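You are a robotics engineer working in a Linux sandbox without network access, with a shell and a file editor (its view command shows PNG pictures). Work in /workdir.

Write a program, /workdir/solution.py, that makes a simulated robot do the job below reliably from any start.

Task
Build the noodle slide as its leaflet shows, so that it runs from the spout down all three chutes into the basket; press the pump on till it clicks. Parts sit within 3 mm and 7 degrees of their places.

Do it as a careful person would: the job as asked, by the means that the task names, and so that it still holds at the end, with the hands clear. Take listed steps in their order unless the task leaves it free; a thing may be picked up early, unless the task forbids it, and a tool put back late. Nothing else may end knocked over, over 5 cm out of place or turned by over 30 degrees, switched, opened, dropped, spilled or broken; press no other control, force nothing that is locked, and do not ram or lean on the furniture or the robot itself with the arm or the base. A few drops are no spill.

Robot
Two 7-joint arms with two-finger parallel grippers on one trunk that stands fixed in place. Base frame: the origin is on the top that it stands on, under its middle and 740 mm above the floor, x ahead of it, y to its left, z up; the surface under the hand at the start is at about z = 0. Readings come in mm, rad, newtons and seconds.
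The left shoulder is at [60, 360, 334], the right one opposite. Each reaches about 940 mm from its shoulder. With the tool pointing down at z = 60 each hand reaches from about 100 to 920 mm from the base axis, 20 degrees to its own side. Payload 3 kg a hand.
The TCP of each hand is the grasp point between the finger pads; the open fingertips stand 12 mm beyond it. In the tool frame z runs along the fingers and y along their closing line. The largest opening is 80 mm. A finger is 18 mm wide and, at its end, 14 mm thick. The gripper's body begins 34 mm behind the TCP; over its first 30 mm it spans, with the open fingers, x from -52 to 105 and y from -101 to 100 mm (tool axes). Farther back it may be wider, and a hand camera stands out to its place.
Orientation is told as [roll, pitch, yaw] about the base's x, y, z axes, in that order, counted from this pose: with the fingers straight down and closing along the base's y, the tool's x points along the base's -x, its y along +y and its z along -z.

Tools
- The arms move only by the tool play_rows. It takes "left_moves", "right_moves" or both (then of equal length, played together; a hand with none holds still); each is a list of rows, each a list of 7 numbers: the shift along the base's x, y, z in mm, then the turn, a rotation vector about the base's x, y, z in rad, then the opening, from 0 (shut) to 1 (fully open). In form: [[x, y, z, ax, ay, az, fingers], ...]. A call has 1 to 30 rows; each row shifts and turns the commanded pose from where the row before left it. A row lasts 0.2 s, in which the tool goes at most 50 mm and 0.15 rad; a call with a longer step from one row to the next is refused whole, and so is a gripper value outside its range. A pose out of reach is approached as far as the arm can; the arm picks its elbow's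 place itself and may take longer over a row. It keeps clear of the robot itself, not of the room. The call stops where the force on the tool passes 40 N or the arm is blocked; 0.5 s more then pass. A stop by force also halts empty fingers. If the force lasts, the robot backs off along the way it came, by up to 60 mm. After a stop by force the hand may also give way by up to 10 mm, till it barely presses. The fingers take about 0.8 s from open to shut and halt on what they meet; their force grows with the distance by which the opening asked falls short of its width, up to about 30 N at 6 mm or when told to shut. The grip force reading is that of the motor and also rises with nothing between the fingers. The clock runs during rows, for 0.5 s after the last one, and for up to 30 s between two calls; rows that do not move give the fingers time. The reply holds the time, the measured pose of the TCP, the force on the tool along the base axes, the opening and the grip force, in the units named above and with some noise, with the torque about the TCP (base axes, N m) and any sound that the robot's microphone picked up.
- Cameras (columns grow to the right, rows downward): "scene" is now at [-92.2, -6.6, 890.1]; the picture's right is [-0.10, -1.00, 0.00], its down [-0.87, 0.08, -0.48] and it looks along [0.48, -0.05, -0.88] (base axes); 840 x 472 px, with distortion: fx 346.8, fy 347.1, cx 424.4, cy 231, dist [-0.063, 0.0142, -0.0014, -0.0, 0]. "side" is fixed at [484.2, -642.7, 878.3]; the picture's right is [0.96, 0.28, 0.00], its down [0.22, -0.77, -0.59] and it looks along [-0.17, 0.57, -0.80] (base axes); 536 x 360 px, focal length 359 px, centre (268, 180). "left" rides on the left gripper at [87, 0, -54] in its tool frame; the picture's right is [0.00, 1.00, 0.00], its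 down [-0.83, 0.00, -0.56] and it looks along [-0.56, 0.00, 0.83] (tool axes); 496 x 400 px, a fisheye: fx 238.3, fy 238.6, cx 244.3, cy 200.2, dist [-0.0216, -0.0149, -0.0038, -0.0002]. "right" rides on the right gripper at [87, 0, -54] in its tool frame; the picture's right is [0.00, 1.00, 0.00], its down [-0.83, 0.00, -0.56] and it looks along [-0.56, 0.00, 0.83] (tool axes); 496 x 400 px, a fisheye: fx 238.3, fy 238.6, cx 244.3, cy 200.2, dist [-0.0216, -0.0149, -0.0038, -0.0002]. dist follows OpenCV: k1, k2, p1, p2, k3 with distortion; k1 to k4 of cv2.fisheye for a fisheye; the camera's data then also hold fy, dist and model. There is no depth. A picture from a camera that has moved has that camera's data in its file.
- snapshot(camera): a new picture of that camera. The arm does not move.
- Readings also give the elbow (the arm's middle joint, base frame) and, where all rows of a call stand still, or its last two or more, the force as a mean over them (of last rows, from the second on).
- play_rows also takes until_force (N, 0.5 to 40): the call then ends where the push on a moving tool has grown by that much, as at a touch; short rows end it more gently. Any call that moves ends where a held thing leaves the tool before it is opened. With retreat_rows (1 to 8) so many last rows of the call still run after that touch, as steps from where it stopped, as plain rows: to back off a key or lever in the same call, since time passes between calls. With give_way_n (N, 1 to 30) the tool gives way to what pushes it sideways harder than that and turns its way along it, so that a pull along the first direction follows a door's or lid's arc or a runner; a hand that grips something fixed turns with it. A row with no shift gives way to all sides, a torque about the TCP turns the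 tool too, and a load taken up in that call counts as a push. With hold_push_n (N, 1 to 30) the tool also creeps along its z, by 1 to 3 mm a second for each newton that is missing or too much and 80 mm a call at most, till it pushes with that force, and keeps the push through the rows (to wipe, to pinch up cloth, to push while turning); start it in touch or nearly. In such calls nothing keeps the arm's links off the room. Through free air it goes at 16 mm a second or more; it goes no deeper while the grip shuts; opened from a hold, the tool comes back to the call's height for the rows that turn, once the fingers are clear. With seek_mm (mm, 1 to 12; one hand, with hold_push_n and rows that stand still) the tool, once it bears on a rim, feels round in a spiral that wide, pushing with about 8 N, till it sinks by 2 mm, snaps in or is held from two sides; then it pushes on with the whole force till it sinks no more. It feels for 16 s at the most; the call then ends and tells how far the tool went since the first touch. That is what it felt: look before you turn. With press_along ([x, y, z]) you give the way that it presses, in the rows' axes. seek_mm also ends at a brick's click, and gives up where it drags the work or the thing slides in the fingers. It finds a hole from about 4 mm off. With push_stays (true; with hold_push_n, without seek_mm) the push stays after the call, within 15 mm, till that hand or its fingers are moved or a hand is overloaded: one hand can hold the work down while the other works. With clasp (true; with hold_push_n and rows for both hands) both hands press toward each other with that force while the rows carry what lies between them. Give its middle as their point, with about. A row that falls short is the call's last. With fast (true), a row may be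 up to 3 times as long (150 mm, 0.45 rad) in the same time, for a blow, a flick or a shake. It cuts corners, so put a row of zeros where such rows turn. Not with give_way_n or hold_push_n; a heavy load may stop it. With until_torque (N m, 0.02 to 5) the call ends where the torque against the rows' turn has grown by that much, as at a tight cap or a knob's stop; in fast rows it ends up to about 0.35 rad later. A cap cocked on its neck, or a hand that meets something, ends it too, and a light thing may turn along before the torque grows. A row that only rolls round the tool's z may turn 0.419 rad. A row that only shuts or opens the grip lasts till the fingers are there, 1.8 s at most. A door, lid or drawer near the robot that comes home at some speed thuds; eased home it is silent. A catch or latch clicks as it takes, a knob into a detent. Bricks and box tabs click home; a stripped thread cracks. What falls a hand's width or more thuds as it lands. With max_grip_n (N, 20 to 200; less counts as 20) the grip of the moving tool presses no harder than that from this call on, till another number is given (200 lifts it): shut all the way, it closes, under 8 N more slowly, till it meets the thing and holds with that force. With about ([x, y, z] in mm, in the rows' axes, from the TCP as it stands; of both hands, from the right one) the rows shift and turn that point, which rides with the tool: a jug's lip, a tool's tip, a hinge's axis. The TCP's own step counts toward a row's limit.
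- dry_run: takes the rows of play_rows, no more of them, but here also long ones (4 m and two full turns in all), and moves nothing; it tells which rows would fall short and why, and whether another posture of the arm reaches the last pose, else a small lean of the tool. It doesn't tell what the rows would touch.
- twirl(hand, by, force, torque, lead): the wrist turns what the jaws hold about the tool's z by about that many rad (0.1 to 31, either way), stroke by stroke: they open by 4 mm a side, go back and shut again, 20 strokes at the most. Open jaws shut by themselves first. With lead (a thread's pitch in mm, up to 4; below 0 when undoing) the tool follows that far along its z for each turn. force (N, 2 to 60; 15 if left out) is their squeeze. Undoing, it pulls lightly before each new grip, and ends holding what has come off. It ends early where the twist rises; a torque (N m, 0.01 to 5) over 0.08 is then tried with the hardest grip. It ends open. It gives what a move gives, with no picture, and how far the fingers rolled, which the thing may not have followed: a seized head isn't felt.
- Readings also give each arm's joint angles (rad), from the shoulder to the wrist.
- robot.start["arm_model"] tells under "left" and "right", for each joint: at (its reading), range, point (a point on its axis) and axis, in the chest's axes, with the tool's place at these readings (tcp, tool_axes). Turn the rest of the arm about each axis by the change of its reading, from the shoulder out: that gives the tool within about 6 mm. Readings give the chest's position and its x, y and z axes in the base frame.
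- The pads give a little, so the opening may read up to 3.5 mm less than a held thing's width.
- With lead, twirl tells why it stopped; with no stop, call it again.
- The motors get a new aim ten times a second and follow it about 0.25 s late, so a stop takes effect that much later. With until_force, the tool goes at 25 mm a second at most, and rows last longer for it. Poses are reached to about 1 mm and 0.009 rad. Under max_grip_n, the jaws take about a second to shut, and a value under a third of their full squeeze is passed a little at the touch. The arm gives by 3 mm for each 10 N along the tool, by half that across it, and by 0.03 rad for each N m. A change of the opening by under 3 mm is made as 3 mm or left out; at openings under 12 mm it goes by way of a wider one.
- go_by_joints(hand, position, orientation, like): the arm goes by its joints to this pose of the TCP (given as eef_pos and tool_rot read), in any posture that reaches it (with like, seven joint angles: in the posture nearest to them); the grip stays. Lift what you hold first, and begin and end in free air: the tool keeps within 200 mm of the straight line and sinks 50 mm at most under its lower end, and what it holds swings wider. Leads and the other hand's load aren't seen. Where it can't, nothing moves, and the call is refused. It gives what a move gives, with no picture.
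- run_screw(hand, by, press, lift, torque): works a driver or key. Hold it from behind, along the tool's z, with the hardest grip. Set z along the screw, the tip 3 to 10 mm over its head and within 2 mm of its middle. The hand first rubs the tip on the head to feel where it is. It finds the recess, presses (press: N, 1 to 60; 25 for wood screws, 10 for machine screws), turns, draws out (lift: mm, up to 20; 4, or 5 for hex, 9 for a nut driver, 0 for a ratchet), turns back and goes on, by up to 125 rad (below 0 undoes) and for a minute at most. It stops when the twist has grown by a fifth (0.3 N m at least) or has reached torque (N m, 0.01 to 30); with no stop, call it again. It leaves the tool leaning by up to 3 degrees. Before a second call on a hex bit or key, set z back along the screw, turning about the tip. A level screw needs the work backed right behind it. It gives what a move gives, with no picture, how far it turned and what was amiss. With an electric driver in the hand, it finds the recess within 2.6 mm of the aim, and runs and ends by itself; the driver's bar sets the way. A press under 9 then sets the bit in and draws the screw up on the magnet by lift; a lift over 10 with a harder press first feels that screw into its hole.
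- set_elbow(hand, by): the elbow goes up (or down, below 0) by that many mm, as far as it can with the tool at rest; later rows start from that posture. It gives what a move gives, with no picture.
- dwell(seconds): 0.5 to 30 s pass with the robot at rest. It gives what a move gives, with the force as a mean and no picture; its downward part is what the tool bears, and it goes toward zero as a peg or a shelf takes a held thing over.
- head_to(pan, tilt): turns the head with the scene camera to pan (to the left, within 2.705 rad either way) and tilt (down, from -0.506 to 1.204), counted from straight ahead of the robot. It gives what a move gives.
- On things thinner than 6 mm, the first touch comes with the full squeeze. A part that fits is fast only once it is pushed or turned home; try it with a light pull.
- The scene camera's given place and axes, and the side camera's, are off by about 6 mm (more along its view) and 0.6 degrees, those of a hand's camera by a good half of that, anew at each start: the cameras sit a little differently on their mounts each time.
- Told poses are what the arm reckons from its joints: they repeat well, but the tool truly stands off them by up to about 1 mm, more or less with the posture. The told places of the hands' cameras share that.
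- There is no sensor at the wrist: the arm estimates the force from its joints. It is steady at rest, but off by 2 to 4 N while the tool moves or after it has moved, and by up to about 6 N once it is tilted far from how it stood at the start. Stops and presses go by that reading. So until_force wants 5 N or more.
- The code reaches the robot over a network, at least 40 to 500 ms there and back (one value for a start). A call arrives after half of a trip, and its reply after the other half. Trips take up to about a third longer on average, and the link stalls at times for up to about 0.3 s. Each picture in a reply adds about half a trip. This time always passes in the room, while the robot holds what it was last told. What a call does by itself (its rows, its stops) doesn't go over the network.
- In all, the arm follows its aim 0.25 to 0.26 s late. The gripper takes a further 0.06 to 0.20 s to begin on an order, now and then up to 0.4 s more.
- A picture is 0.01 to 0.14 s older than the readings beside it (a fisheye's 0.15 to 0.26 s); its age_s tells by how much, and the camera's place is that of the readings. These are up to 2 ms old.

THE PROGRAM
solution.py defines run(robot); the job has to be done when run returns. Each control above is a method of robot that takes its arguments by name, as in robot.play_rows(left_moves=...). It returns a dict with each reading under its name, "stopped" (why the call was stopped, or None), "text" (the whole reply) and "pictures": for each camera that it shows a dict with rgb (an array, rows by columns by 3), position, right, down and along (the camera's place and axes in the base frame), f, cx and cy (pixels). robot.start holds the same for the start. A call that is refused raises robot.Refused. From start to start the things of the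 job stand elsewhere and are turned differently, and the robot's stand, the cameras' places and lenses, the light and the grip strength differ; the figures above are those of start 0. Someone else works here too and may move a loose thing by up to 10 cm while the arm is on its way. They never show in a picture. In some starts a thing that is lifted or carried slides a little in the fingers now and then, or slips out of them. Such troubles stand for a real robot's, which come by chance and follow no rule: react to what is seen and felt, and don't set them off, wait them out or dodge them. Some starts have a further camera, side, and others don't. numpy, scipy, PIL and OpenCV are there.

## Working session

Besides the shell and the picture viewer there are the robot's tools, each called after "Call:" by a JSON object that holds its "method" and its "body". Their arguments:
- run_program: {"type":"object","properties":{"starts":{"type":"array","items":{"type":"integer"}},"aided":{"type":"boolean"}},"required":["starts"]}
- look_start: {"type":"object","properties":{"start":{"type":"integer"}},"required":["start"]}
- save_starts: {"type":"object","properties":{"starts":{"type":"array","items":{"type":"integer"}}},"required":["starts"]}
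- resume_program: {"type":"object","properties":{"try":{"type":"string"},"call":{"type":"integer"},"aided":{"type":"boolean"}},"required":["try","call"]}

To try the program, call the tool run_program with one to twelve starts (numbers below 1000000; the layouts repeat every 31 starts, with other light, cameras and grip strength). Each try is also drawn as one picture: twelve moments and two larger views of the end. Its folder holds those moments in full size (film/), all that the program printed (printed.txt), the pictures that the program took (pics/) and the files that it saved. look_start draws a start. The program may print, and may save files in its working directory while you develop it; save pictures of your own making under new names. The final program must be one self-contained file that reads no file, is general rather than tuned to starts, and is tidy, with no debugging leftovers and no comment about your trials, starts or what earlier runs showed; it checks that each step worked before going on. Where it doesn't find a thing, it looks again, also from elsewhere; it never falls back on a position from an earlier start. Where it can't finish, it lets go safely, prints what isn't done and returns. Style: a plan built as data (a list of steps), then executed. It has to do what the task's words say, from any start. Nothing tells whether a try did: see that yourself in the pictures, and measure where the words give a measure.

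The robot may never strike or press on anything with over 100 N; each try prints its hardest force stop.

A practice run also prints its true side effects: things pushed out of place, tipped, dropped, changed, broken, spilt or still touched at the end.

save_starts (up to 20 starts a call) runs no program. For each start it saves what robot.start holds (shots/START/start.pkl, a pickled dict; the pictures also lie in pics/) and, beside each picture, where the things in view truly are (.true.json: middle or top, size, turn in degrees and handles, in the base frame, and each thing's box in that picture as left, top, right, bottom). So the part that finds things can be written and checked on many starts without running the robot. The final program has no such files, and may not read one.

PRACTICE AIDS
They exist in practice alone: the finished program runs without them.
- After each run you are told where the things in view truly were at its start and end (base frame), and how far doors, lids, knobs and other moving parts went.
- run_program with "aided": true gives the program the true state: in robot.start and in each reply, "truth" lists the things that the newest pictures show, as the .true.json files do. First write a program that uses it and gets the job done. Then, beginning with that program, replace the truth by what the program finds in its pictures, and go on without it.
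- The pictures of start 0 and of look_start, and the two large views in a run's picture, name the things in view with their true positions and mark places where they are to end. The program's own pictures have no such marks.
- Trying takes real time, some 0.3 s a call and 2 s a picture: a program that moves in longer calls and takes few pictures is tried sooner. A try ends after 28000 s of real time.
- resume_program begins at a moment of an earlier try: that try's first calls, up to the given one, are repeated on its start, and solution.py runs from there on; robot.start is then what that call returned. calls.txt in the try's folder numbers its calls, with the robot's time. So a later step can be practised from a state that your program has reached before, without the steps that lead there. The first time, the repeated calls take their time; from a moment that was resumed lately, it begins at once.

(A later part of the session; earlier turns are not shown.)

```bash
cd /workdir; cat src/j_shop.py
```

```text
# ---------------------------------------------------------------------------
# What is known about the workplace, and how the hands get about in it
# ---------------------------------------------------------------------------

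LEVELS = (0.0, BASIN_FLOOR, 8.0)    # what a part can stand on: the table, the basin, a board
UNSEEN_TOP = 170.0      # no part stands higher on the table than this
PARTS_REACH = 640.0     # the parts lie up to this far to either side of the basin
ROLLING = 770.0         # to the right there is no wall, and they can roll this far; then come other people's things
BOARD = 400.0           # parts on one board lie within this of each other
BOARDS_END = 530.0      # farther ahead the table is bare, and free of the boards' pegs
SEARCHED = ((370, 0), (220, -280), (220, 280), (500, -280), (500, 280), (170, 0), (560, 0), (350, -480), (350, 480),
            (520, -580), (250, -600))

LENIENT = 2.0           # where a thing is known to be about there, its edges tell more than its colour

# How a part may have slipped in the fingers, as (mm down, mm along the tool's axes, degrees about them). They are tried
# in rounds, each with how likely it is and with the likeness at which no further round is needed.
SLIPS = ((1.0, 2 * CONVINCING, [(0, 0 * X, 0 * Y)]),
         (0.87, CERTAIN, [(sunk, 0 * X, pitch * Y) for sunk in (0, 6, 12, 18) for pitch in (0, 12, -12, 28, -28)][1:]
          + [(0, 0 * X, swing) for swing in (4 * X, -4 * X, 5 * Z, -5 * Z)]),
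         (0.75, CONVINCING, [(0, x * X + z * Z, pitch * Y) for x in (0, -8, 8) for z in (0, 8, 16, -8)
                             for pitch in (0, 20, -20, 42, -42, 65, -65)]))


@dataclass
class Hold:
    hand: str
    part: Thing
    grasp: Grasp
    source: np.ndarray      # where the part was taken from
    doubtful: bool          # the holding hand's camera does not tell enough of how it sits
    in_the_way: bool        # it was taken only to be put aside
    troubles: int = 0


def viewpoint(target, distance, yaw, elevation):
    """The tool pose from which the hand's camera looks at a point."""
    tool = turn(Z, yaw) @ turn(Y, elevation - 56) @ FINGERS_DOWN
    camera = tool @ CAMERA_ON_TOOL
    return shift(np.asarray(target) - camera[:3, 2] * distance - place_of(camera)) @ tool


def is_at(part, seat):
    """Whether a part is in this seat, leaving aside how a round one is turned."""
    distance, angle = gap_between(seat, part.pose)
    return distance < 2.5 and tilt_of(part.pose) < 4 and (part.kind.round_body or angle < 6)


class Shop:
    def __init__(self, rig):
        self.rig = rig
        self.basin = None
        self.loose = []
        self.stacks = {site: [] for site in (*POSTS, "ring")}
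        self.floor = UNSEEN_TOP
        self.hold = None
        self.failed = []        # poses at which a grasp or a hand-over went wrong, and how near (mm, degrees) is as bad
        self.surprises = []     # pictures that did not show what was expected
        self.strays = []        # loose parts that are only about where they are booked
        self.doubted = []       # places at which a close look did not bear a part out
        self.leads = []         # missing things as they were last seen, or faintly seen
        self.round = list(SEARCHED)     # the places to search, with those that were looked at lately at the end

    @property
    def middle(self):
        return self.basin.middle[1] if self.basin else 0.0

    @property
    def back(self):
        """How far ahead the workplace ends: the leaflet stands before the wall."""
        return next((thing.skin[:, 0].max() for thing in self.loose if thing.kind is LEAFLET), 730.0)

    @property
    def built(self):
        return [part for stack in self.stacks.values() for part in stack]

    @property
    def top(self):
        return max(thing.skin[:, 2].max() for thing in (self.basin, *self.built))

    @property
    def free_hands(self):
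        return [hand for hand in SIDE if not (self.hold and self.hold.hand == hand)]

    def things(self, *without):
        return [thing for thing in (self.basin, *self.built, *self.loose, self.hold and self.hold.part)
                if thing is not None and thing not in without]

    def missing(self, kind):
        return kind.count - sum(thing.kind is kind for thing in self.things())

    def lodged(self):
        """The loose parts that lie in or on the slide."""
        return [part for part in self.loose if (np.abs(apply(inv(self.basin.pose), part.middle)[:2]) < BASIN_RIM).all()]

    def neighbours(self, part):
        """What can be taken away around a part, nearest first."""
        tops = [stack[-1] for stack in self.stacks.values() if stack and not stack[-1].clicked]
        outline = cKDTree(part.skin[:, :2])
        gaps = {other: outline.query(other.skin[:, :2])[0].min() for other in self.loose + tops
                if other is not part and other.kind in PARTS}
        return sorted((other for other in gaps if gaps[other] < 100), key=gaps.get)

    def remove(self, part):
        for parts in (self.loose, *self.stacks.values()):
            if part in parts:
                parts.remove(part)

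    def stance(self, hand):
        stance = Stance(hand, self.rig.tool(hand), self.rig.posture(hand), self.rig.width(hand))
        if hand not in self.free_hands:
            stance.load = load_of(self.hold.part.kind, self.hold.grasp)
        return stance

    def resting(self, hand):
        tool = shift(380, SIDE[hand] * max(450, SIDE[hand] * self.middle + 420), 450) @ FINGERS_DOWN
        return Stance(hand, tool, self.rig.arms[hand].postures(tool, (0.0,))[0][0, 0])

    def room(self, hand, without=None, other=None):
        fetched = [part.pose for part in self.loose] + ([self.hold.source] if self.hold else [])
        right = min(-620, self.middle - 620, *(pose[1, 3] - 170 for pose in fetched))
        bounds = np.array([[-300, right], [self.back + 30, self.middle + PARTS_REACH]])
        things = self.things(without, self.hold and self.hold.part)
        return Room(self.rig, hand, things, other or self.stance(OTHER[hand]), bounds, self.floor)

    def seats(self, step):
        """The poses in which the step's part is in its place."""
        if step.site == "ring":
            return [self.basin.pose @ shift(*RING, BASIN_FLOOR) @ turn(Z, yaw) for yaw in range(0, 360, 30)]
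        top = self.basin.pose @ shift(*POSTS[step.site][1:], POST_TOP)
        for below in self.stacks[step.site][:step.level]:
            top = below.pose @ shift(0, 0, below.kind.top)
        return [top @ turn(Z, heading) for heading in step.headings]

    def spots(self, part, source):
        """Poses at the roomiest places in which a part can be put aside, upright or as it lay at its source."""
        others = cKDTree(np.concatenate([thing.skin[:, :2] for thing in self.things(part)]))
        places = np.array([(x, self.middle + side * y, LEVELS[-1]) for x in (280, 340, 400, 460, 570, 610)
                           for y in (240, 300, 360, 420) for side in SIDE.values()])
        room = np.minimum(others.query(places[:, :2])[0], 90) - np.linalg.norm(places[:, :2] - [380, 0], axis=1) / 8
        chosen, poses = [], []
        for place in places[np.argsort(-room - 40 * (places[:, 0] > BOARDS_END))]:
            if len(chosen) < 4 and all(np.linalg.norm(place - other) > 100 for other in chosen):
                chosen.append(place)
        for place, yaw, attitude in itertools.product(chosen, range(0, 360, 45), (np.eye(4), source)):
            pose = turn(Z, yaw) @ shift(-apply(attitude, part.kind.mesh.middle)) @ attitude
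            poses.append(shift(place - Z * apply(pose, part.kind.mesh.corners)[:, 2].min()) @ pose)
        return [pose for pose in poses if others.query(apply(pose, part.kind.mesh.skin)[:, :2])[0].min() > 15]

    # Moving

    def go(self, hand, poses):
        stopped = self.rig.play(hand, [*poses, poses[-1]])["stopped"]
        distance, angle = gap_between(self.rig.tool(hand), poses[-1])
        if stopped:
            raise Trouble(f"the {hand} hand was {stopped}")
        if distance > 5 or angle > 3:
            raise Short(f"the {hand} hand ended {distance:.0f} mm and {angle:.0f} degrees short")

    def climb(self, hand):
        """Takes a hand up above everything. Where no clear way is known, it feels its way up."""
        rig = self.rig
        for _ in range(3):
            if rig.tool(hand)[2, 3] < HIGH - 10 and (way := self.room(hand).escape(self.stance(hand))):
                rig.play(hand, way[0])
            if rig.tool(hand)[2, 3] < HIGH - 70:
                note("   blind climb", hand, rig.tool(hand), rig.posture(hand))  #DEV
                rig.slide(hand, raised(rig.tool(hand), HIGH - rig.tool(hand)[2, 3]), 5, until_force=15)
            if rig.tool(hand)[2, 3] > HIGH / 2:
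                return
            self.sidestep(hand)
        raise Trouble(f"the {hand} hand can't get up")

    def sidestep(self, hand):
        """Moves a hand a little away from the nearest shoulder, where the robot may hold it back."""
        room, stance = self.room(hand), self.stance(hand)
        away = min((place_of(stance.tool) - arm.shoulder for arm in self.rig.arms.values()), key=np.linalg.norm)
        for swing in (0, 40, -40, 75, -75):
            goal = shift(apply(turn(Z, swing), 40 * unit(away * (X + Y)))) @ stance.tool
            if room.is_clear(stance, evenly([stance.tool, goal], 10), TIGHT):
                self.rig.slide(hand, goal, 5, until_force=10)
                return

    def rest(self, hand):
        """Takes a hand up and to its resting place, if need be in stages."""
        rig, arm, resting = self.rig, self.rig.arms[hand], self.resting(hand)
        if np.abs(rig.posture(hand) - resting.q).max() < 0.3 and max(gap_between(rig.tool(hand), resting.tool)) < 8:
            return
        self.climb(hand)
        for share in (0.5, 0.25, 0.5, 0.1, 0.3, 0.5):
            if rig.jump(hand, resting.tool, resting.q):
                return
            q = rig.posture(hand) + share * (resting.q - rig.posture(hand))
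            stage = raised(arm.tools(q)[0], max(0.0, HIGH + 50 - arm.tools(q)[0, 2, 3]))
            if not rig.jump(hand, stage, arm.solve(q, stage, 20)[0][0]):
                rig.slide(hand, shift(share * (place_of(resting.tool) - place_of(rig.tool(hand)))) @ rig.tool(hand))
        if gap_between(rig.tool(hand), resting.tool)[0] > 100:
            raise Trouble(f"the {hand} hand does not get to its resting place")

    def travel(self, hand, goal, q):
        """Brings a hand to a pose, if there is a clear way. An empty one takes up the posture q on the way."""
        room, stance = self.room(hand), self.stance(hand)
        way = room.path(stance, goal, q)
        if hand in self.free_hands and (way is None or np.abs(way[1].q - q).max() > 0.4):
            above = room.escape(Stance(hand, goal, q, stance.opening))
            if above:
                self.climb(hand)
                jumped = self.rig.jump(hand, above[0][-1], above[1])
                way = ([*above[0][::-1], goal], None) if jumped else room.path(self.stance(hand), goal, q)
        if way:
            self.go(hand, way[0])
        return way is not None

    def withdraw(self, hand):
        """Takes a hand to its resting place, by a planned way if there is one."""
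        resting = self.resting(hand)
        if not self.travel(hand, resting.tool, resting.q):
            self.rest(hand)

    # Looking over the table

    def look_from(self, hand, tools):
        """A picture from the first of the poses that the hand can get to, as a list; empty if there is none."""
        room, stance = self.room(hand), self.stance(hand)
        for tool in tools:
            postures = room.postures(tool, stance.opening, stance.q)
            try:
                there = postures and room.is_clear(stance, [tool], ROOMY) and self.travel(hand, tool, postures[0][1])
            except Short:
                there = True    # a picture from where it has got to will do
            if there:
                return [self.rig.look(hand)]
        return []

    def look_at(self, hand, target, distance, yaw, elevation):
        swings = (0, 20, -20, 40, -40, 70, -70)
        return self.look_from(hand, [viewpoint(target, distance, yaw + swing, elevation) for swing in swings])

    def look_over(self, hand):
        """Pictures of the basin and of the table on this hand's side of it."""
        side, centre = SIDE[hand], place_of(self.basin.pose)
        y = centre[1] + side * 310
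        self.rest(OTHER[hand])
        sights = ((centre, 320, -75 * side, 60), (centre + 60 * X, 380, 0, 75), (centre, 320, 50 * side, 60),
                  ((350, y + 50 * side, 20), 340, 60 * side, 58), ((430, y, 20), 340, 0, 62),
                  ((300, y, 20), 380, 0, 90), ((330, y, 20), 340, -150 * side, 60))
        return [view for sight in sights for view in self.look_at(hand, *sight)]

    def look_around(self, target, distance, count=4):
        """Pictures of a place from several sides."""
        views = []
        for hand in sorted(self.free_hands, key=lambda hand: -SIDE[hand] * (target[1] - self.middle)):
            tools = [viewpoint(target, distance, -yaw * SIDE[hand], elevation) for elevation in (60, 85, 48)
                     for yaw in (-90, -60, -30, 0, 30, 60, 90, 120, 150, 180, -150, -120)]
            while len(views) < count and tools:
                self.rest(OTHER[hand])
                new = self.look_from(hand, tools := [tool for tool in tools if all(
                    np.linalg.norm(place_of(tool @ CAMERA_ON_TOOL) - view.eye) > 0.55 * distance for view in views)])
                views, tools = views + new, tools if new else []
        return views

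    def find_basin(self):
        for pan, aside in ((0.25, 0), (0.0, 150), (0.55, 150), (-0.4, 0)):
            for hand in SIDE:
                tool = shift(-aside, 0, aside / 2) @ self.resting(hand).tool
                self.climb(hand)
                self.rig.jump(hand, tool, self.rig.arms[hand].postures(tool, (0.0,))[0][0, 0])
            self.rig.call("head_to", pan=pan, tilt=1.1)
            for _, basin in find(BASIN, [self.rig.look("scene")], [], (200, -300), (520, 450), 1):
                return basin
        raise Trouble("the basin is not to be seen")

    def survey(self):
        """Finds the basin, the leaflet and the parts, and how the hands' cameras sit on their mounts."""
        self.basin, self.loose = None, []
        self.basin = self.find_basin()
        views = [view for hand in SIDE for view in self.look_over(hand)]
        for hand in SIDE:
            find_mount(self.rig.mounts[hand], views)
        guesses = [shift(x, y, 0) @ self.basin.pose @ turn(Z, yaw)
                   for x, y, yaw in itertools.product((0, -30, 30), (0, -30, 30), (0, 180))]
        self.basin = best_fit(BASIN, guesses, views, [], (14, 10, 7, 5))[1]
        self.calibrate(views, (12, 9, 7, 5, 4, 3, 2, 2))
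        self.find_missing(views, CERTAIN)
        self.calibrate(views, (3, 2, 2))
        self.search()

    def calibrate(self, views, reaches):
        fit([self.basin], views, self.things(self.basin), reaches, upright_tie(self.basin, 0.2, 0.1),
            [self.rig.mounts[hand] for hand in SIDE])
        note("basin", self.basin.pose, likeness(self.basin, views, []), *self.rig.mounts.values())  #DEV

    def odds(self, thing):
        """How likely it is that a thing is where it seems to be. The arms' white feet look much like a riser."""
        off_foot = min(np.linalg.norm((thing.middle - arm.shoulder)[:2]) for arm in self.rig.arms.values())
        aside = self.middle - thing.middle[1]
        if aside > ROLLING or (thing.kind is RISER and off_foot < 120):
            return 0.0
        return 0.6 if aside > PARTS_REACH else 1.0

    def find(self, kind, views, wanted, perched):
        """Looks all over the table and, for perched parts, on the slide: a list of (likeness, thing), best first."""
        (near, far), reach = ((500, 750), 250) if kind is LEAFLET else ((60, 680), PARTS_REACH)
        feet = [Thing(FOOT, shift(*arm.shoulder[:2], 0)) for arm in self.rig.arms.values() if kind is RISER]
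        known, centre = self.things() + feet, self.basin.middle[:2]
        found = find(kind, views, known, (near, centre[1] - reach), (far, centre[1] + reach), wanted)
        if kind in PARTS:
            found += find(kind, views, known, (near, centre[1] - ROLLING), (far, centre[1] - reach), 1)
            found += find(kind, views, known, centre - 170, centre + 170, wanted, self.top) if perched else []
            for lead in (lead for lead in self.leads if lead.kind is kind):
                found += seen_near(kind, [lead.pose], views, known, 5.0)
        found = [(score * self.odds(thing), thing) for score, thing in found if self.odds(thing)]
        return sorted(found, key=lambda entry: -entry[0])

    def find_missing(self, views, least, perched=False):
        """Enters the missing things that enough of the views show with this likeness. Fainter ones are leads."""
        for kind in filter(self.missing, (LEAFLET, *PARTS)):
            for score, thing in self.find(kind, views, self.missing(kind), perched):
                if not self.missing(kind) or any(overlaps(thing, other) for other in self.loose):
                    continue
                count = len(witnesses(thing, self.things()))
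                if count < 2 or score < (least if count > 2 else STRIKING):
                    note("faint", kind.name, thing.pose, score, count)  #DEV
                    self.leads.append(thing)
                else:
                    self.loose.append(thing)
                    if kind in PARTS:
                        self.refine(thing, thing.views)

    def seen_in_place(self, thing, views):
        """Whether the views show a thing where it is believed to be; None where too few of them look there."""
        others = self.things(thing)
        unhindered = [view for view in views if not hidden_by(others, view.eye, thing.middle[None])[0]]
        close = nearest_views(unhindered, thing.middle, 4)
        if len(close) < 2:
            return None
        seen = fit_near(thing.kind, thing.pose, close, others, (3, 2, 2), [0.4, 0.4, 0.4, 1, 1, 1])
        return likeness(seen, close, others) > CONVINCING

    def forget(self, part):
        self.remove(part)
        self.leads.append(part)

    def take_stock(self, views):
        """Drops from the books what the views show to be gone, and looks in them for all that is missing."""
        centre = self.basin.middle
        close = [view for view in nearest_views(views, centre, 5) if np.linalg.norm(view.eye - centre) < 520]
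        if len(close) > 1 and not self.follow_basin(close):
            for _, found in find(BASIN, close, [], centre[:2] - 130, centre[:2] + 130, 1):
                self.move_basin(found.pose)
                self.follow_basin(close)
        seen = {part: self.seen_in_place(part, views) for part in self.loose if part.kind in PARTS}
        gone = [part for part in seen if seen[part] is False]
        note("gone", *(p.kind.name for p in gone), *(p.pose for p in gone)) if gone else None  #DEV
        for part in seen:       # a board takes along all that is on it
            if not seen[part] and any(np.linalg.norm(part.middle - other.middle) < BOARD for other in gone):
                self.forget(part)
        self.find_missing(views, CONVINCING, perched=len(close) > 1)
        for stack in self.stacks.values():
            if stack and not self.missing(stack[-1].kind) and self.seen_in_place(stack[-1], views) is False:
                self.recheck_top(stack, views)

    def recheck_top(self, stack, views):
        """Books a stack's top part as loose if the views clearly show it out of its place."""
        top = stack.pop()
        note("doubted", top.kind.name, top.pose)  #DEV
        for score, part in self.find(top.kind, views, 1, perched=True)[:1]:
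            if score > CERTAIN and not is_at(part, top.pose):
                note("come off", part.kind.name, part.pose)  #DEV
                self.loose.append(part)
                return
        stack.append(top)

    def look_into(self, place):
        """Pictures of a place on the table, or of the slide if that stands there."""
        if np.linalg.norm(place[:2] - self.basin.middle[:2]) < 150:
            return self.look_around(np.array([*place[:2], self.top / 2]), 260 + self.top / 3)
        return self.look_around(np.array([*place[:2], 20]), 320)

    def search(self):
        """Looks from more places for as long as something is missing, first where it was last seen."""
        self.floor, visited = UNSEEN_TOP, []
        while True:
            places = [lead.middle[:2] for lead in self.leads if self.missing(lead.kind)]
            places += [np.array([x, self.middle + y]) for x, y in self.round if any(map(self.missing, (LEAFLET, *PARTS)))]
            places = [place for place in places if all(np.linalg.norm(place - earlier) > 90 for earlier in visited)]
            if not places:
                break
            note("search", places[0], *(k.name for k in (LEAFLET, *PARTS) if self.missing(k)))  #DEV
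            visited.append(places[0])
            self.round.sort(key=lambda place: np.linalg.norm(places[0] - place - [0, self.middle]) < 90)
            self.take_stock(self.look_into(places[0]))
        self.floor, self.leads = FLOOR, []

    def look_again(self, place):
        """Finds out what has moved near a place."""
        for hand in SIDE:
            self.climb(hand)
        self.floor = UNSEEN_TOP
        views, self.surprises = self.surprises + self.look_into(place), []
        for part in self.strays:
            self.forget(part)
        self.strays = []
        self.take_stock(views)
        self.search()

    # Looking closely

    def refine(self, part, views):
        """Fits a loose part to all views of it, and stands it straight where they allow that."""
        others = self.things(part)
        part.pose = best_rival(part, views, others, (3, 2))[1].pose
        least, middle = 0.85 * likeness(part, views, others), part.middle
        for level in LEVELS if tilt_of(part.pose) < 20 and part.pose[2, 3] < 16 else ():
            to_foot = shift(*-part.kind.mesh.middle[:2], 0)
            straight = Thing(part.kind, upright(*middle[:2], level, yaw_of(part.pose)) @ to_foot)
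            fit([straight], views, others, (4, 3, 2, 2), upright_tie(straight, level, 0.15))
            if (score := likeness(straight, views, others)) > least:
                least, part.pose = score, straight.pose
        note(part.kind.name, part.pose, likeness(part, views, others), len(views))  #DEV

    def move_basin(self, pose):
        move = pose @ inv(self.basin.pose)
        for thing in (self.basin, *self.built):
            thing.pose = move @ thing.pose

    def slide(self):
        """The basin and all that is built on it, as one thing."""
        sheets = [(colour, apply(inv(self.basin.pose) @ thing.pose, grid))
                  for thing in (self.basin, *self.built) for colour, grid in thing.kind.mesh.sheets]
        return Thing(replace(BASIN, mesh=Mesh(*sheets, spacing=3.5)), self.basin.pose)

    def follow_basin(self, views):
        """Follows the basin, and what is built on it, to where the views show it close by. Tells whether they do."""
        slide, others, tried = self.slide(), self.things(self.basin, *self.built), []
        for x, y in ((0, 0), (7, 0), (-7, 0), (0, 7), (0, -7)):
            guess = upright(*place_of(slide.pose)[:2] + [x, y], 0, yaw_of(slide.pose))
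            seen = fit_near(slide.kind, guess, views, others, (5, 3, 2, 2), [20, 20, 0.7, 0.15, 0.15, 10])
            tried.append((edge_support(seen, views, others) * (0.87 if x or y else 1.0), seen.pose))
        score, pose = max(tried, key=lambda entry: entry[0])
        note("   basin seen", inv(self.basin.pose) @ pose, score)  #DEV
        if score > CONVINCING:
            self.move_basin(pose)
        return score > CONVINCING

    def sight_basin(self, view):
        if not self.follow_basin([view]):
            raise Trouble("the basin is not where it was")

    def sight_loose(self, part, view):
        """Checks that a loose part is still where it was, and adds the view to those of it."""
        others = self.things(part)
        seen = fit_near(part.kind, part.pose, [view], others, (6, 4, 3, 2), [1, 1, 1, 3, 3, 3])
        found_again = any(np.linalg.norm(part.middle - place) < 2 for place in self.doubted)
        score = 1.4 * edge_support(seen, [view], others) if found_again else likeness(seen, [view], others, LENIENT)
        aside = np.cross(seen.middle - part.middle, unit(part.middle - view.eye))
        note("   loose seen", inv(part.pose) @ seen.pose, score, np.linalg.norm(aside))  #DEV
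        if score < CONVINCING or np.linalg.norm(aside) > 2.5:
            self.strays.append(part)
            self.doubted.append(part.middle)
            self.surprises.append(view)
            raise Trouble(f"the {part.kind.name} is not where it was")
        part.views = [view, *part.views[:5]]
        self.refine(part, part.views)

    def is_held(self):
        hand, least = self.hold.hand, max(1.0, self.hold.grasp.width / 3)
        return self.rig.asked[hand] == 0 and self.rig.width(hand) > least

    def sight_held(self, *views):
        """Finds how the part now sits in the fingers. Tells whether it is seen there."""
        hold, tool = self.hold, self.rig.tool(self.hold.hand)
        part, others = hold.part, self.things(hold.part)
        part.pose = tool @ inv(hold.grasp.tool)
        pads, tried = tool @ shift(0, 0, PAD_MIDDLE), []
        for odds, enough, slips in SLIPS:
            for sunk, along, swing in slips:
                guess = raised(pads @ shift(along) @ spin(np.radians(swing)) @ inv(pads) @ part.pose, -sunk)
                seen = fit_near(part.kind, guess, views, others, (8, 6, 4, 3), [1.5, 1, 1.5, 3, 3, 3], pads)
                if part.kind.keyed:
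                    settle_peg(seen, views, others)
                seen = fit_near(part.kind, seen.pose, views, others, (2, 2), [1.5, 1, 1.5, 3, 3, 3], pads)
                tried.append((odds * likeness(seen, views, others, LENIENT), seen.pose))
            score, pose = max(tried, key=lambda entry: entry[0])
            if score > enough and (len(tried) > 1 or gap_between(pose, part.pose)[0] < 2):
                break
        note("   held seen", inv(tool) @ pose @ inv(part.pose) @ tool, score, len(tried))  #DEV
        if score > CONVINCING:
            part.pose, hold.grasp = pose, replace(hold.grasp, tool=inv(pose) @ tool)
        return score > CONVINCING

    def sight_placed(self, part, seat, view):
        """Finds a part that stands free over its seat, at any height on the peg. Tells whether it is seen there."""
        others = self.things(part)
        tried = [fit_near(part.kind, raised(seat, height), [view], others, (5, 4, 3, 2, 2), [0.5, 0.5, 3, 1, 1, 3])
                 for height in (0, 4, 8, 12)]
        scores = [likeness(seen, [view], others, LENIENT) for seen in tried]
        score, part.pose = max(scores), tried[np.argmax(scores)].pose
        note("   placed", inv(seat) @ part.pose, score)  #DEV
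        return score > CONVINCING
```

View /workdir/runs/039_start319/film.png

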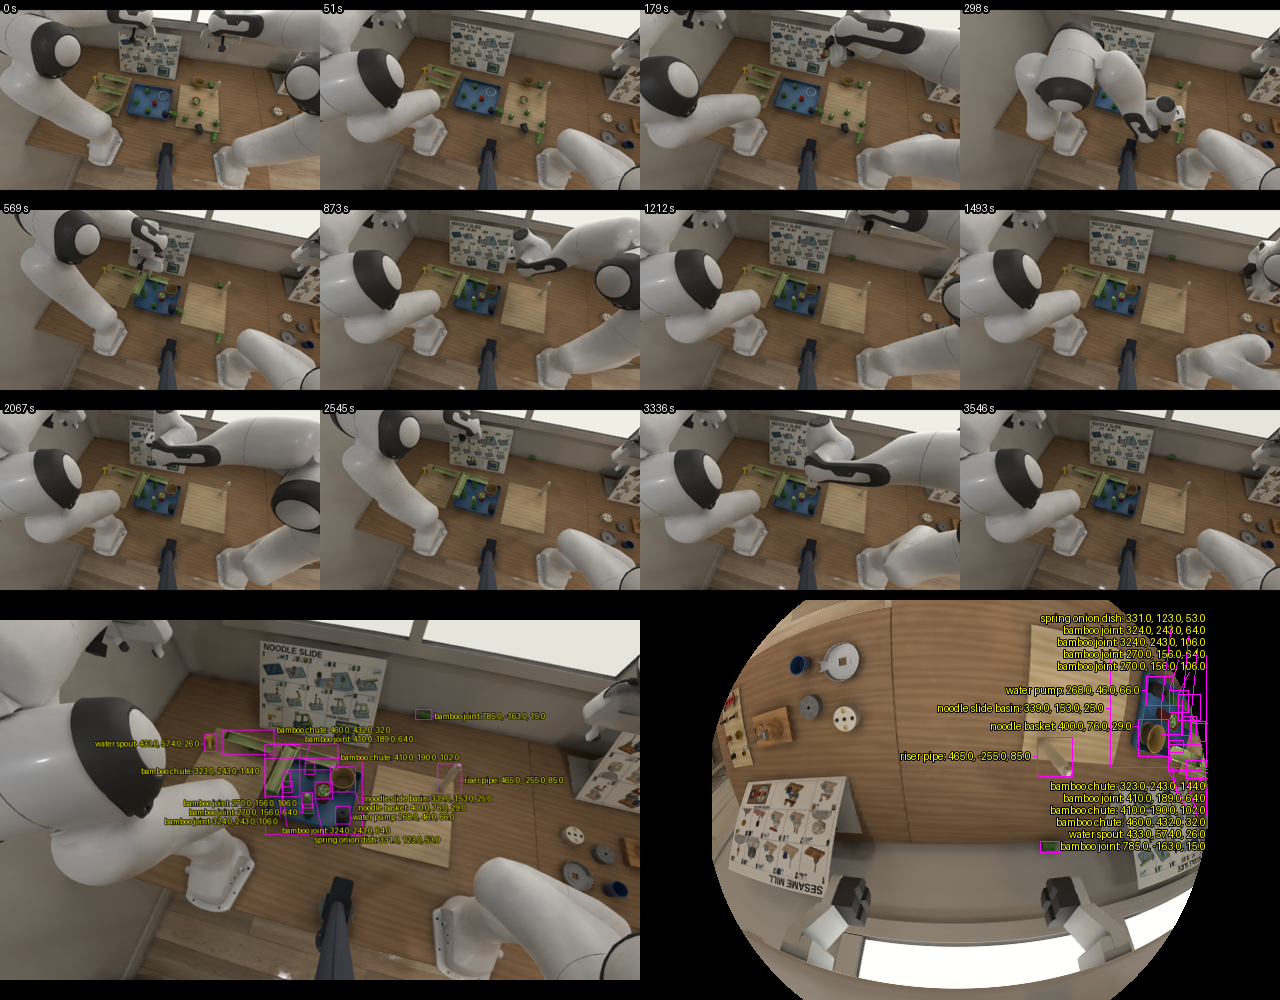

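```bash
cd /workdir; cat src/k_work.py src/l_job.py
```

```text
# ---------------------------------------------------------------------------
# Taking, passing and fitting parts
# ---------------------------------------------------------------------------

TWISTS = (0, 0, 7, -7, 14, -14)             # degrees to try where a socket does not go onto its peg
EASINGS = ((1.5, 5), (3.0, 9))              # mm down and mm of play in the fingers to try there
NARROWLY, WIDELY = (4, 12), (35, 20)        # mm and degrees around a pose that went wrong
PUSHES = (12, 18, 25, 32, 39, 40)           # newtons to try till a part clicks


class Builder:
    def __init__(self, shop):
        self.shop, self.rig = shop, shop.rig
        self.surveyed = self.inspected = False

    def travel(self, hand, goal, q):
        if not self.shop.travel(hand, goal, q):
            raise Trouble(f"the {hand} hand finds no clear way")

    def back_off(self, hand, grasp):
        """Opens the fingers and draws the hand back along them."""
        self.rig.fingers(hand, max(grasp.opening, self.rig.width(hand) + 4 * (self.rig.asked[hand] == 0)))
        self.rig.slide(hand, backed(self.rig.tool(hand), STAND_OFF), 10)

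    # Taking

    def planners(self, step):
        """Efforts and planners, from the plainest way to get on with the step to the last resort."""
        shop, seats, lodged = self.shop, self.shop.seats(step), self.shop.lodged()
        parts = sorted((part for part in lodged or shop.loose if part.kind is step.kind),
                       key=lambda part: (tilt_of(part.pose) // 10, np.linalg.norm(part.middle - shop.basin.middle)))
        yield from itertools.product(EFFORTS, [Planner(shop, part, part.pose, seats) for part in parts])
        by_a_stop = [Planner(shop, part, part.pose, shop.spots(part, part.pose), seats) for part in parts]
        yield from itertools.product(ASIDE, by_a_stop)
        stuck = lodged or parts
        for part in stuck + [other for part in stuck[:1] for other in shop.neighbours(part)]:
            clearing = Planner(shop, part, part.pose, shop.spots(part, part.pose), clearing=True)
            yield from ((effort, clearing) for effort in ANYHOW)

    def choose(self, step):
        """The planner of the part that is to be taken next, and how to take it."""
        for effort, planner in self.planners(step):
            pick = planner.best_pick(effort)
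            if pick:
                note("effort", planner.kind.name, "c%d" % ANYHOW.index(effort) if planner.clearing else "a" if planner.goal else EFFORTS.index(effort)) if effort is not EFFORTS[0] else None  #DEV
                return planner, pick
        self.shop.strays += [part for part in self.shop.lodged() or self.shop.loose if part.kind is step.kind]
        raise Trouble(f"no {step.kind.name} is to be {'seen' if self.shop.missing(step.kind) else 'got at'}")

    def grip(self, hand, part, grasp):
        """Goes in from the stand-off and shuts the fingers on the part, less deep if one comes down on a board."""
        rig, tool = self.rig, part.pose @ grasp.tool
        rig.slide(hand, backed(tool, STAND_OFF - 10))
        way = [backed(tool, d) for d in (*range(55, 10, -5), *range(10, -1, -2), 0)]
        stopped, short = rig.play(hand, way, until_force=10)["stopped"], gap_between(rig.tool(hand), tool)[0]
        tips = apply(rig.tool(hand), box_corners(hand_boxes(grasp.opening)))[:, 2].min()
        on_board = stopped and short < 10 and tips < FLOOR + 3
        if on_board:
            rig.slide(hand, raised(rig.tool(hand), 1))
        if on_board or (not stopped and short < 4):
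            rig.fingers(hand, 0)
        note("   gripped", part.kind.name, rig.width(hand), grasp.width, inv(tool) @ rig.tool(hand), rig.force(hand), tips if stopped else "")  #DEV
        if rig.asked[hand] or abs(rig.width(hand) - grasp.width + 1) > 3.5 + grasp.rough * grasp.width / 5:
            self.shop.failed.append((tool, NARROWLY))
            self.shop.strays += [part] * (part in self.shop.loose)
            self.back_off(hand, grasp)
            raise Trouble(f"the fingers did not get hold of the {part.kind.name}")
        return replace(grasp, tool=inv(part.pose) @ rig.tool(hand))

    def approach(self, part, pick):
        """Brings the hand to the stand-off, and has a close look. Tells whether the pick is still good."""
        shop, hand, before = self.shop, pick.hand, part.pose
        note("pick", hand, part.pose, part.pose @ pick.grasp.tool, pick.grasp.lean)  #DEV
        shop.rest(OTHER[hand])
        self.rig.fingers(hand, pick.grasp.opening)
        shop.failed.append((before @ pick.grasp.tool, WIDELY))
        self.travel(hand, backed(before @ pick.grasp.tool, STAND_OFF), pick.q)
        shop.failed.pop()
        if part in shop.loose:
            shop.sight_loose(part, self.rig.look(hand))
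        else:
            shop.sight_basin(self.rig.look(hand))
        planned, pick.grasp = before @ pick.grasp.tool, kept_still(part.kind, pick.grasp, before, part.pose)
        distance, angle = gap_between(planned, part.pose @ pick.grasp.tool)
        return distance < 5 and angle < 10 and (not part.kind.top or abs(wrap(yaw_of(inv(before) @ part.pose), 90)) < 6)

    def take(self, step):
        for _ in range(3):
            planner, pick = self.choose(step)
            part, hand = planner.part, pick.hand
            if self.approach(part, pick):
                grasp = self.grip(hand, part, pick.grasp)
                self.shop.remove(part)
                self.shop.hold = Hold(hand, part, grasp, part.pose, part.kind.hides_socket, planner.clearing)
                self.rig.slide(hand, raised(self.rig.tool(hand), LIFT), 5, until_force=15)
                return self.check_hold()
        raise Trouble(f"the {part.kind.name} is not seen clearly")

    def check_hold(self):
        hold = self.shop.hold
        if not self.shop.is_held():
            raise Trouble(f"the {hold.part.kind.name} has slipped out of the fingers")
        view = self.rig.look(hold.hand)
        if not self.shop.sight_held(view):
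            raise Unsure(f"the {hold.part.kind.name} is not in the fingers as it should be")
        return view

    # Carrying

    def hand_over(self, plan):
        shop, rig, hold = self.shop, self.rig, self.shop.hold
        giver, taker, part, given = hold.hand, plan.taker.hand, hold.part, hold.grasp
        note("hand over", plan.meeting @ hold.grasp.tool, plan.meeting @ plan.taker.grasp.tool)  #DEV
        self.travel(giver, plan.meeting @ given.tool, plan.giver_q)
        rig.fingers(taker, plan.taker.grasp.opening)
        waiting = backed(plan.meeting @ plan.taker.grasp.tool, STAND_OFF)
        postures = [plan.taker.q, *(q for _, q in shop.room(taker).postures(waiting, plan.taker.grasp.opening))]
        if not any(shop.travel(taker, waiting, q) for q in postures):
            shop.failed.append((plan.meeting, NARROWLY))
            raise Unsure(f"the {taker} hand finds no clear way to the {giver} one")
        before = rig.tool(giver) @ inv(given.tool)
        if not (shop.is_held() and shop.sight_held(rig.look(giver), rig.look(taker))):
            raise Unsure(f"the {part.kind.name} is not in the fingers as it should be")
        grasp = kept_still(part.kind, plan.taker.grasp, before, part.pose)
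        if gap_between(part.pose @ grasp.tool, plan.meeting @ plan.taker.grasp.tool)[1] > 6 or np.linalg.norm(
                part.middle - apply(before, part.kind.mesh.middle)) > 3:
            shop.withdraw(taker)
            return
        hold.grasp, hold.hand = self.grip(taker, part, grasp), taker
        hold.doubtful = part.kind.hides_socket
        self.back_off(giver, given)
        shop.withdraw(giver)
        self.check_hold()

    def examine(self):
        """Shows the held part's foot to the other hand's camera, to learn how it sits and how its socket is turned."""
        shop, hold = self.shop, self.shop.hold
        hand, viewer, side, part = hold.hand, OTHER[hold.hand], SIDE[hold.hand], hold.part
        for x, lean in ((430, 30), (360, 15), (480, 40)):
            room, stance = shop.room(hand), shop.stance(hand)
            shown = shift(x, np.clip(shop.middle, -100, 100) + 60 * side, 330) @ turn(X, -lean * side)
            tools = [shown @ turn(Z, yaw) @ hold.grasp.tool for yaw in range(0, 360, 45)]
            options = [(cost, tool, q) for tool in tools
                       for cost, q in room.postures(tool, stance.opening, stance.q)[:1]]
            if any(shop.travel(hand, tool, q) for _, tool, q in sorted(options, key=lambda entry: entry[0])):
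                views = shop.look_at(viewer, place_of(shown), 150, 65 * side, -25)
                seen = views and shop.is_held() and shop.sight_held(self.rig.look(hand), *views)
                shop.withdraw(viewer)
                note("   socket", seen and settle_peg(Thing(part.kind, part.pose), views, []))  #DEV
                socket_seen = seen and settle_peg(Thing(part.kind, part.pose), views, []) > CONVINCING
                if socket_seen or not part.kind.hides_socket:
                    break
                self.check_hold()
        hold.doubtful = False

    def bring(self, seats, efforts=EFFORTS, goal=(), precise=False):
        """Gets the held part over one of the seats. Tells which, or None if it finds no way."""
        shop, hold = self.shop, self.shop.hold
        shop.rest(OTHER[hold.hand])
        for _ in range(6):
            planner = Planner(shop, hold.part, hold.part.pose, seats, goal, clearing=not precise)
            plan = planner.onward(shop.stance(hold.hand), hold.grasp, efforts)
            if plan is None:
                break
            if isinstance(plan, HandOver):
                self.hand_over(plan)
            elif precise and hold.doubtful:
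                self.examine()
            else:
                note("deliver", hold.hand, plan.seat @ hold.grasp.tool)  #DEV
                self.travel(hold.hand, raised(plan.seat @ hold.grasp.tool, HOVER), plan.q)
                return plan.seat
        return None

    # Setting down

    def nearest_seat(self, step, pose):
        return min(self.shop.seats(step), key=lambda seat: gap_between(seat, pose)[1])

    def lower(self, seat):
        """Lets the held part down till it bears. Tells how high over the seat that is."""
        hold, rig = self.shop.hold, self.rig
        hand, tool = hold.hand, seat @ hold.grasp.tool
        above = raised(tool, PEG_LENGTH + 3)
        if rig.slide(hand, above, 8, until_force=15):
            raise Trouble(f"the {hold.part.kind.name} did not get over its place")
        rig.settle(hand, above)
        rig.slide(hand, raised(rig.tool(hand), -PEG_LENGTH - 4), 1.5, until_force=7)
        note("   lowered", step_between(tool, rig.tool(hand)) * [1, 1, 1, 57, 57, 57], rig.force(hand))  #DEV
        return rig.tool(hand)[2, 3] - tool[2, 3]

    def slacken(self, seat):
        """Lets a part that sticks at its peg's tip find its way down between eased fingers. Tells whether it does."""
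        shop, rig, hold = self.shop, self.rig, self.shop.hold
        hand, stuck = hold.hand, rig.tool(hold.hand)
        for depth, play in EASINGS:
            rig.slide(hand, raised(stuck, -depth), 1.5)
            rig.fingers(hand, hold.grasp.width + play)
            rig.slide(hand, raised(stuck, -depth - 1.5), 1.5)
            seen = shop.sight_placed(hold.part, seat, rig.look(hand))
            if seen and hold.part.pose[2, 3] - seat[2, 3] < 6:
                return True
        rig.slide(hand, stuck, 3)
        rig.fingers(hand, 0)
        return False

    def slip_on(self, step, seat):
        """Sets the part on its peg."""
        shop, rig, hold = self.shop, self.rig, self.shop.hold
        hand, part = hold.hand, hold.part
        for attempt, twist in enumerate(TWISTS if part.kind.keyed else TWISTS[:2]):
            shop.sight_basin(self.check_hold())
            seat = self.nearest_seat(step, seat)
            if gap_between(seat, part.pose)[1] > 30 or tilt_of(part.pose) > 8:
                raise Unsure(f"the {part.kind.name} has slid in the fingers")
            height = self.lower(seat @ turn(Z, twist))
            on_the_bevel = height < PEG_LENGTH + (2.5 if attempt > 1 or hold.troubles else 0.2)
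            if height < 3 or (on_the_bevel and self.slacken(seat @ turn(Z, twist))):
                return seat
            rig.slide(hand, raised(rig.tool(hand), HOVER - PEG_LENGTH), 4)
        raise Unsure(f"the {part.kind.name} does not go onto its peg")

    def leave(self, step, seat):
        """Lets go, and checks that the part is in its place."""
        shop, hold = self.shop, self.shop.hold
        part, shop.hold = hold.part, None
        self.back_off(hold.hand, hold.grasp)
        part.pose, part.views = seat, [self.rig.look(hold.hand)]
        shop.loose.append(part)
        shop.follow_basin(part.views)
        seat = self.nearest_seat(step, seat)
        if not shop.sight_placed(part, seat, *part.views) or part.pose[2, 3] - seat[2, 3] > 4:
            shop.strays.append(part)
            raise Trouble(f"the {part.kind.name} is not in its place")
        self.enter(step, part, seat)

    def enter(self, step, part, seat):
        """Books a loose part as built."""
        shop = self.shop
        shop.loose.remove(part)
        shop.stacks[step.site].append(part)
        square = yaw_of(shop.basin.pose)
        yaw = square + wrap(yaw_of(part.pose) - square, 90 if part.kind.top else 360)
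        part.pose, part.views = upright(*place_of(part.pose)[:2], seat[2, 3], yaw), []

    def put_aside(self, goal=()):
        """Sets the held part down on a free spot, if possible one from where it can be got to the goal."""
        shop, rig, hold = self.shop, self.rig, self.shop.hold
        spots = shop.spots(hold.part, hold.source)
        spot = self.bring(spots, ASIDE, goal) if goal else None
        for retreat in (None, shop.climb, shop.withdraw):
            if spot is None and retreat:
                retreat(hold.hand)
            if spot is None:
                spot = self.bring(spots, ASIDE)
        if spot is None:
            spot = self.bring([*spots, hold.source])
        note("aside", spot)  #DEV
        hand, tool = hold.hand, rig.tool(hold.hand)
        rig.slide(hand, raised(tool, 20 - tool[2, 3] if spot is None else -HOVER - 12), 3, until_force=7)
        shop.hold, hold.part.pose = None, rig.tool(hand) @ inv(hold.grasp.tool)
        note("   set down", hold.part.pose, rig.force(hand))  #DEV
        self.back_off(hand, hold.grasp)
        if shop.room(hand).is_clear(replace(shop.stance(hand), opening=MAX_OPENING), [rig.tool(hand)], TIGHT):
            rig.fingers(hand, MAX_OPENING)
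        shop.leads.append(hold.part)
        shop.look_again(hold.part.middle)

    # The kinds of step

    def survey(self, _):
        self.shop.survey()
        self.surveyed = True

    def fit(self, step):
        shop, self.inspected = self.shop, False
        for part, seat in itertools.product(shop.loose, shop.seats(step)):
            if part.kind is step.kind and is_at(part, seat):
                return self.enter(step, part, seat)
        if not shop.hold:
            self.take(step)
        if shop.hold.in_the_way or shop.hold.troubles > 3 or shop.hold.part.kind is not step.kind:
            return self.put_aside()
        seat = self.bring(shop.seats(step), precise=True)
        if seat is None:
            return self.put_aside(shop.seats(step))
        return self.leave(step, self.slip_on(step, seat))

    def press(self, step):
        """Presses on the part's peg with shut fingers, harder each time, till it clicks."""
        shop, rig = self.shop, self.rig
        part = shop.stacks[step.site][step.level]
        above = raised(part.pose, part.kind.top + PEG_LENGTH + 30)
        options = []
        for hand in SIDE:
            room, stance = shop.room(hand, other=shop.resting(OTHER[hand])), shop.stance(hand)
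            for tool in (above @ turn(Z, yaw) @ FINGERS_DOWN for yaw in range(0, 360, 30)):
                if room.is_clear(stance, [tool], TIGHT):
                    options += [(cost, hand, tool, q) for cost, q in room.postures(tool, stance.opening, stance.q)[:1]]
        if not options:
            raise Trouble(f"no hand gets to the {part.kind.name}")
        _, hand, above, q = min(options, key=lambda entry: entry[0])
        shop.rest(OTHER[hand])
        self.travel(hand, above, q)
        rig.fingers(hand, 0)
        rig.settle(hand, above)
        for push in PUSHES:
            if not part.clicked:
                heard = len(rig.sounds)
                rig.slide(hand, raised(above, -42), 3 if push == PUSHES[-1] else 1.5, until_force=push)
                note("   pressed", push, rig.tool(hand)[2, 3] - above[2, 3], rig.sounds[heard:])  #DEV
                part.clicked = clicks(rig.sounds[heard:])
        rig.slide(hand, raised(above, 30), 10)
        rig.fingers(hand, MAX_OPENING)
        if not part.clicked:
            raise Trouble(f"the {part.kind.name} has not clicked")

    def inspect(self, _):
        """Looks the whole slide over, so that what has come off it is fitted again."""
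        self.shop.floor = FLOOR
        self.shop.take_stock(self.shop.look_into(self.shop.basin.middle))
        self.inspected = True

    def is_done(self, step):
        if step.site is None:
            return self.surveyed if step.action == "survey" else self.inspected
        parts = self.shop.stacks[step.site][step.level:]
        return bool(parts) and (step.action == "fit" or parts[0].clicked)

    def recover(self, trouble):
        """Gets the hands clear after some trouble, and finds out how things now stand."""
        shop, rig, hold = self.shop, self.rig, self.shop.hold
        place = place_of(rig.tool(hold.hand if hold else rig.last_moved))
        if hold and not shop.is_held():
            shop.hold = None
            rig.call("dwell", seconds=3)
        if gap_between(*map(rig.tool, SIDE))[0] < 250:
            shop.withdraw(shop.free_hands[0])
        if shop.hold:
            hold.troubles, hold.doubtful = hold.troubles + 1, True
            if isinstance(trouble, Unsure) and hold.troubles < 3:
                return
            shop.withdraw(hold.hand)
            place = shop.basin.middle
        shop.look_again(place)


def clicks(sounds):
    return any(word in sound for sound in sounds for word in ("snap", "click"))


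# ---------------------------------------------------------------------------
# The job, in the leaflet's order
# ---------------------------------------------------------------------------

@dataclass(frozen=True)
class Step:
    action: str                             # the builder's method that does it
    kind: Kind = None
    site: str = None
    level: int = 0                          # how many parts are under it
    headings: tuple = (0, 90, 180, 270)     # degrees from the basin's x axis that it may face

    def __str__(self):
        return f"{self.action} {self.kind.name} ({self.site})" if self.kind else self.action


PLAN = [
    Step("survey"),
    Step("fit", DISH, "red post"),
    Step("fit", BASKET, "ring"),
    Step("fit", PUMP, "black post"),
    Step("press", PUMP, "black post"),
    Step("fit", JOINT, "first green post"),
    Step("fit", CHUTE, "first green post", 1, (180,)),
    Step("fit", JOINT, "second green post"),
    Step("fit", JOINT, "second green post", 1),
    Step("fit", CHUTE, "second green post", 2, (-90,)),
    Step("fit", JOINT, "third green post"),
    Step("fit", JOINT, "third green post", 1),
    Step("fit", JOINT, "third green post", 2),
    Step("fit", CHUTE, "third green post", 3, (0,)),
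    Step("fit", RISER, "black post", 1),
    Step("fit", SPOUT, "black post", 2, (0,)),
    Step("inspect"),
]
MOST_TRIES = 30         # at any one step, recoveries included


def carry_out(builder):
    """Does the first step that is not done, for as long as there is one. Returns the steps that are left."""
    tries, trouble = collections.Counter(), None
    while (left := [step for step in PLAN if not builder.is_done(step)]) and tries[left[0]] < MOST_TRIES:
        step = left[0]
        tries[step] += 1
        try:
            if trouble and builder.surveyed:
                builder.recover(trouble)
            else:
                builder.surveyed and dump(builder.shop)  #DEV
                note("STEP", step, step.level)  #DEV
                getattr(builder, step.action)(step)
            trouble = None
        except Exception as new:    # an unforeseen fault, too, must not end the program with a part in the hand
            print(f"{step}: {new}")
            note("TROUBLE", new)  #DEV
            isinstance(new, Trouble) or print(traceback.format_exc())  #DEV
            trouble = new
    return left


def clear_hands(builder):
    """Sets down what is still held, and takes both hands away."""
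    shop = builder.shop
    for _ in range(3):
        try:
            if shop.hold and shop.is_held():
                builder.put_aside()
            for hand in SIDE:
                shop.rest(hand)
                builder.rig.fingers(hand, MAX_OPENING)
            return
        except Trouble as trouble:
            print(f"clear the hands: {trouble}")


def run(robot):
    builder = Builder(Shop(Rig(robot)))
    left = carry_out(builder)
    clear_hands(builder)
    print("Not done: " + ", ".join(map(str, left)) if left else "The slide is built.")
```

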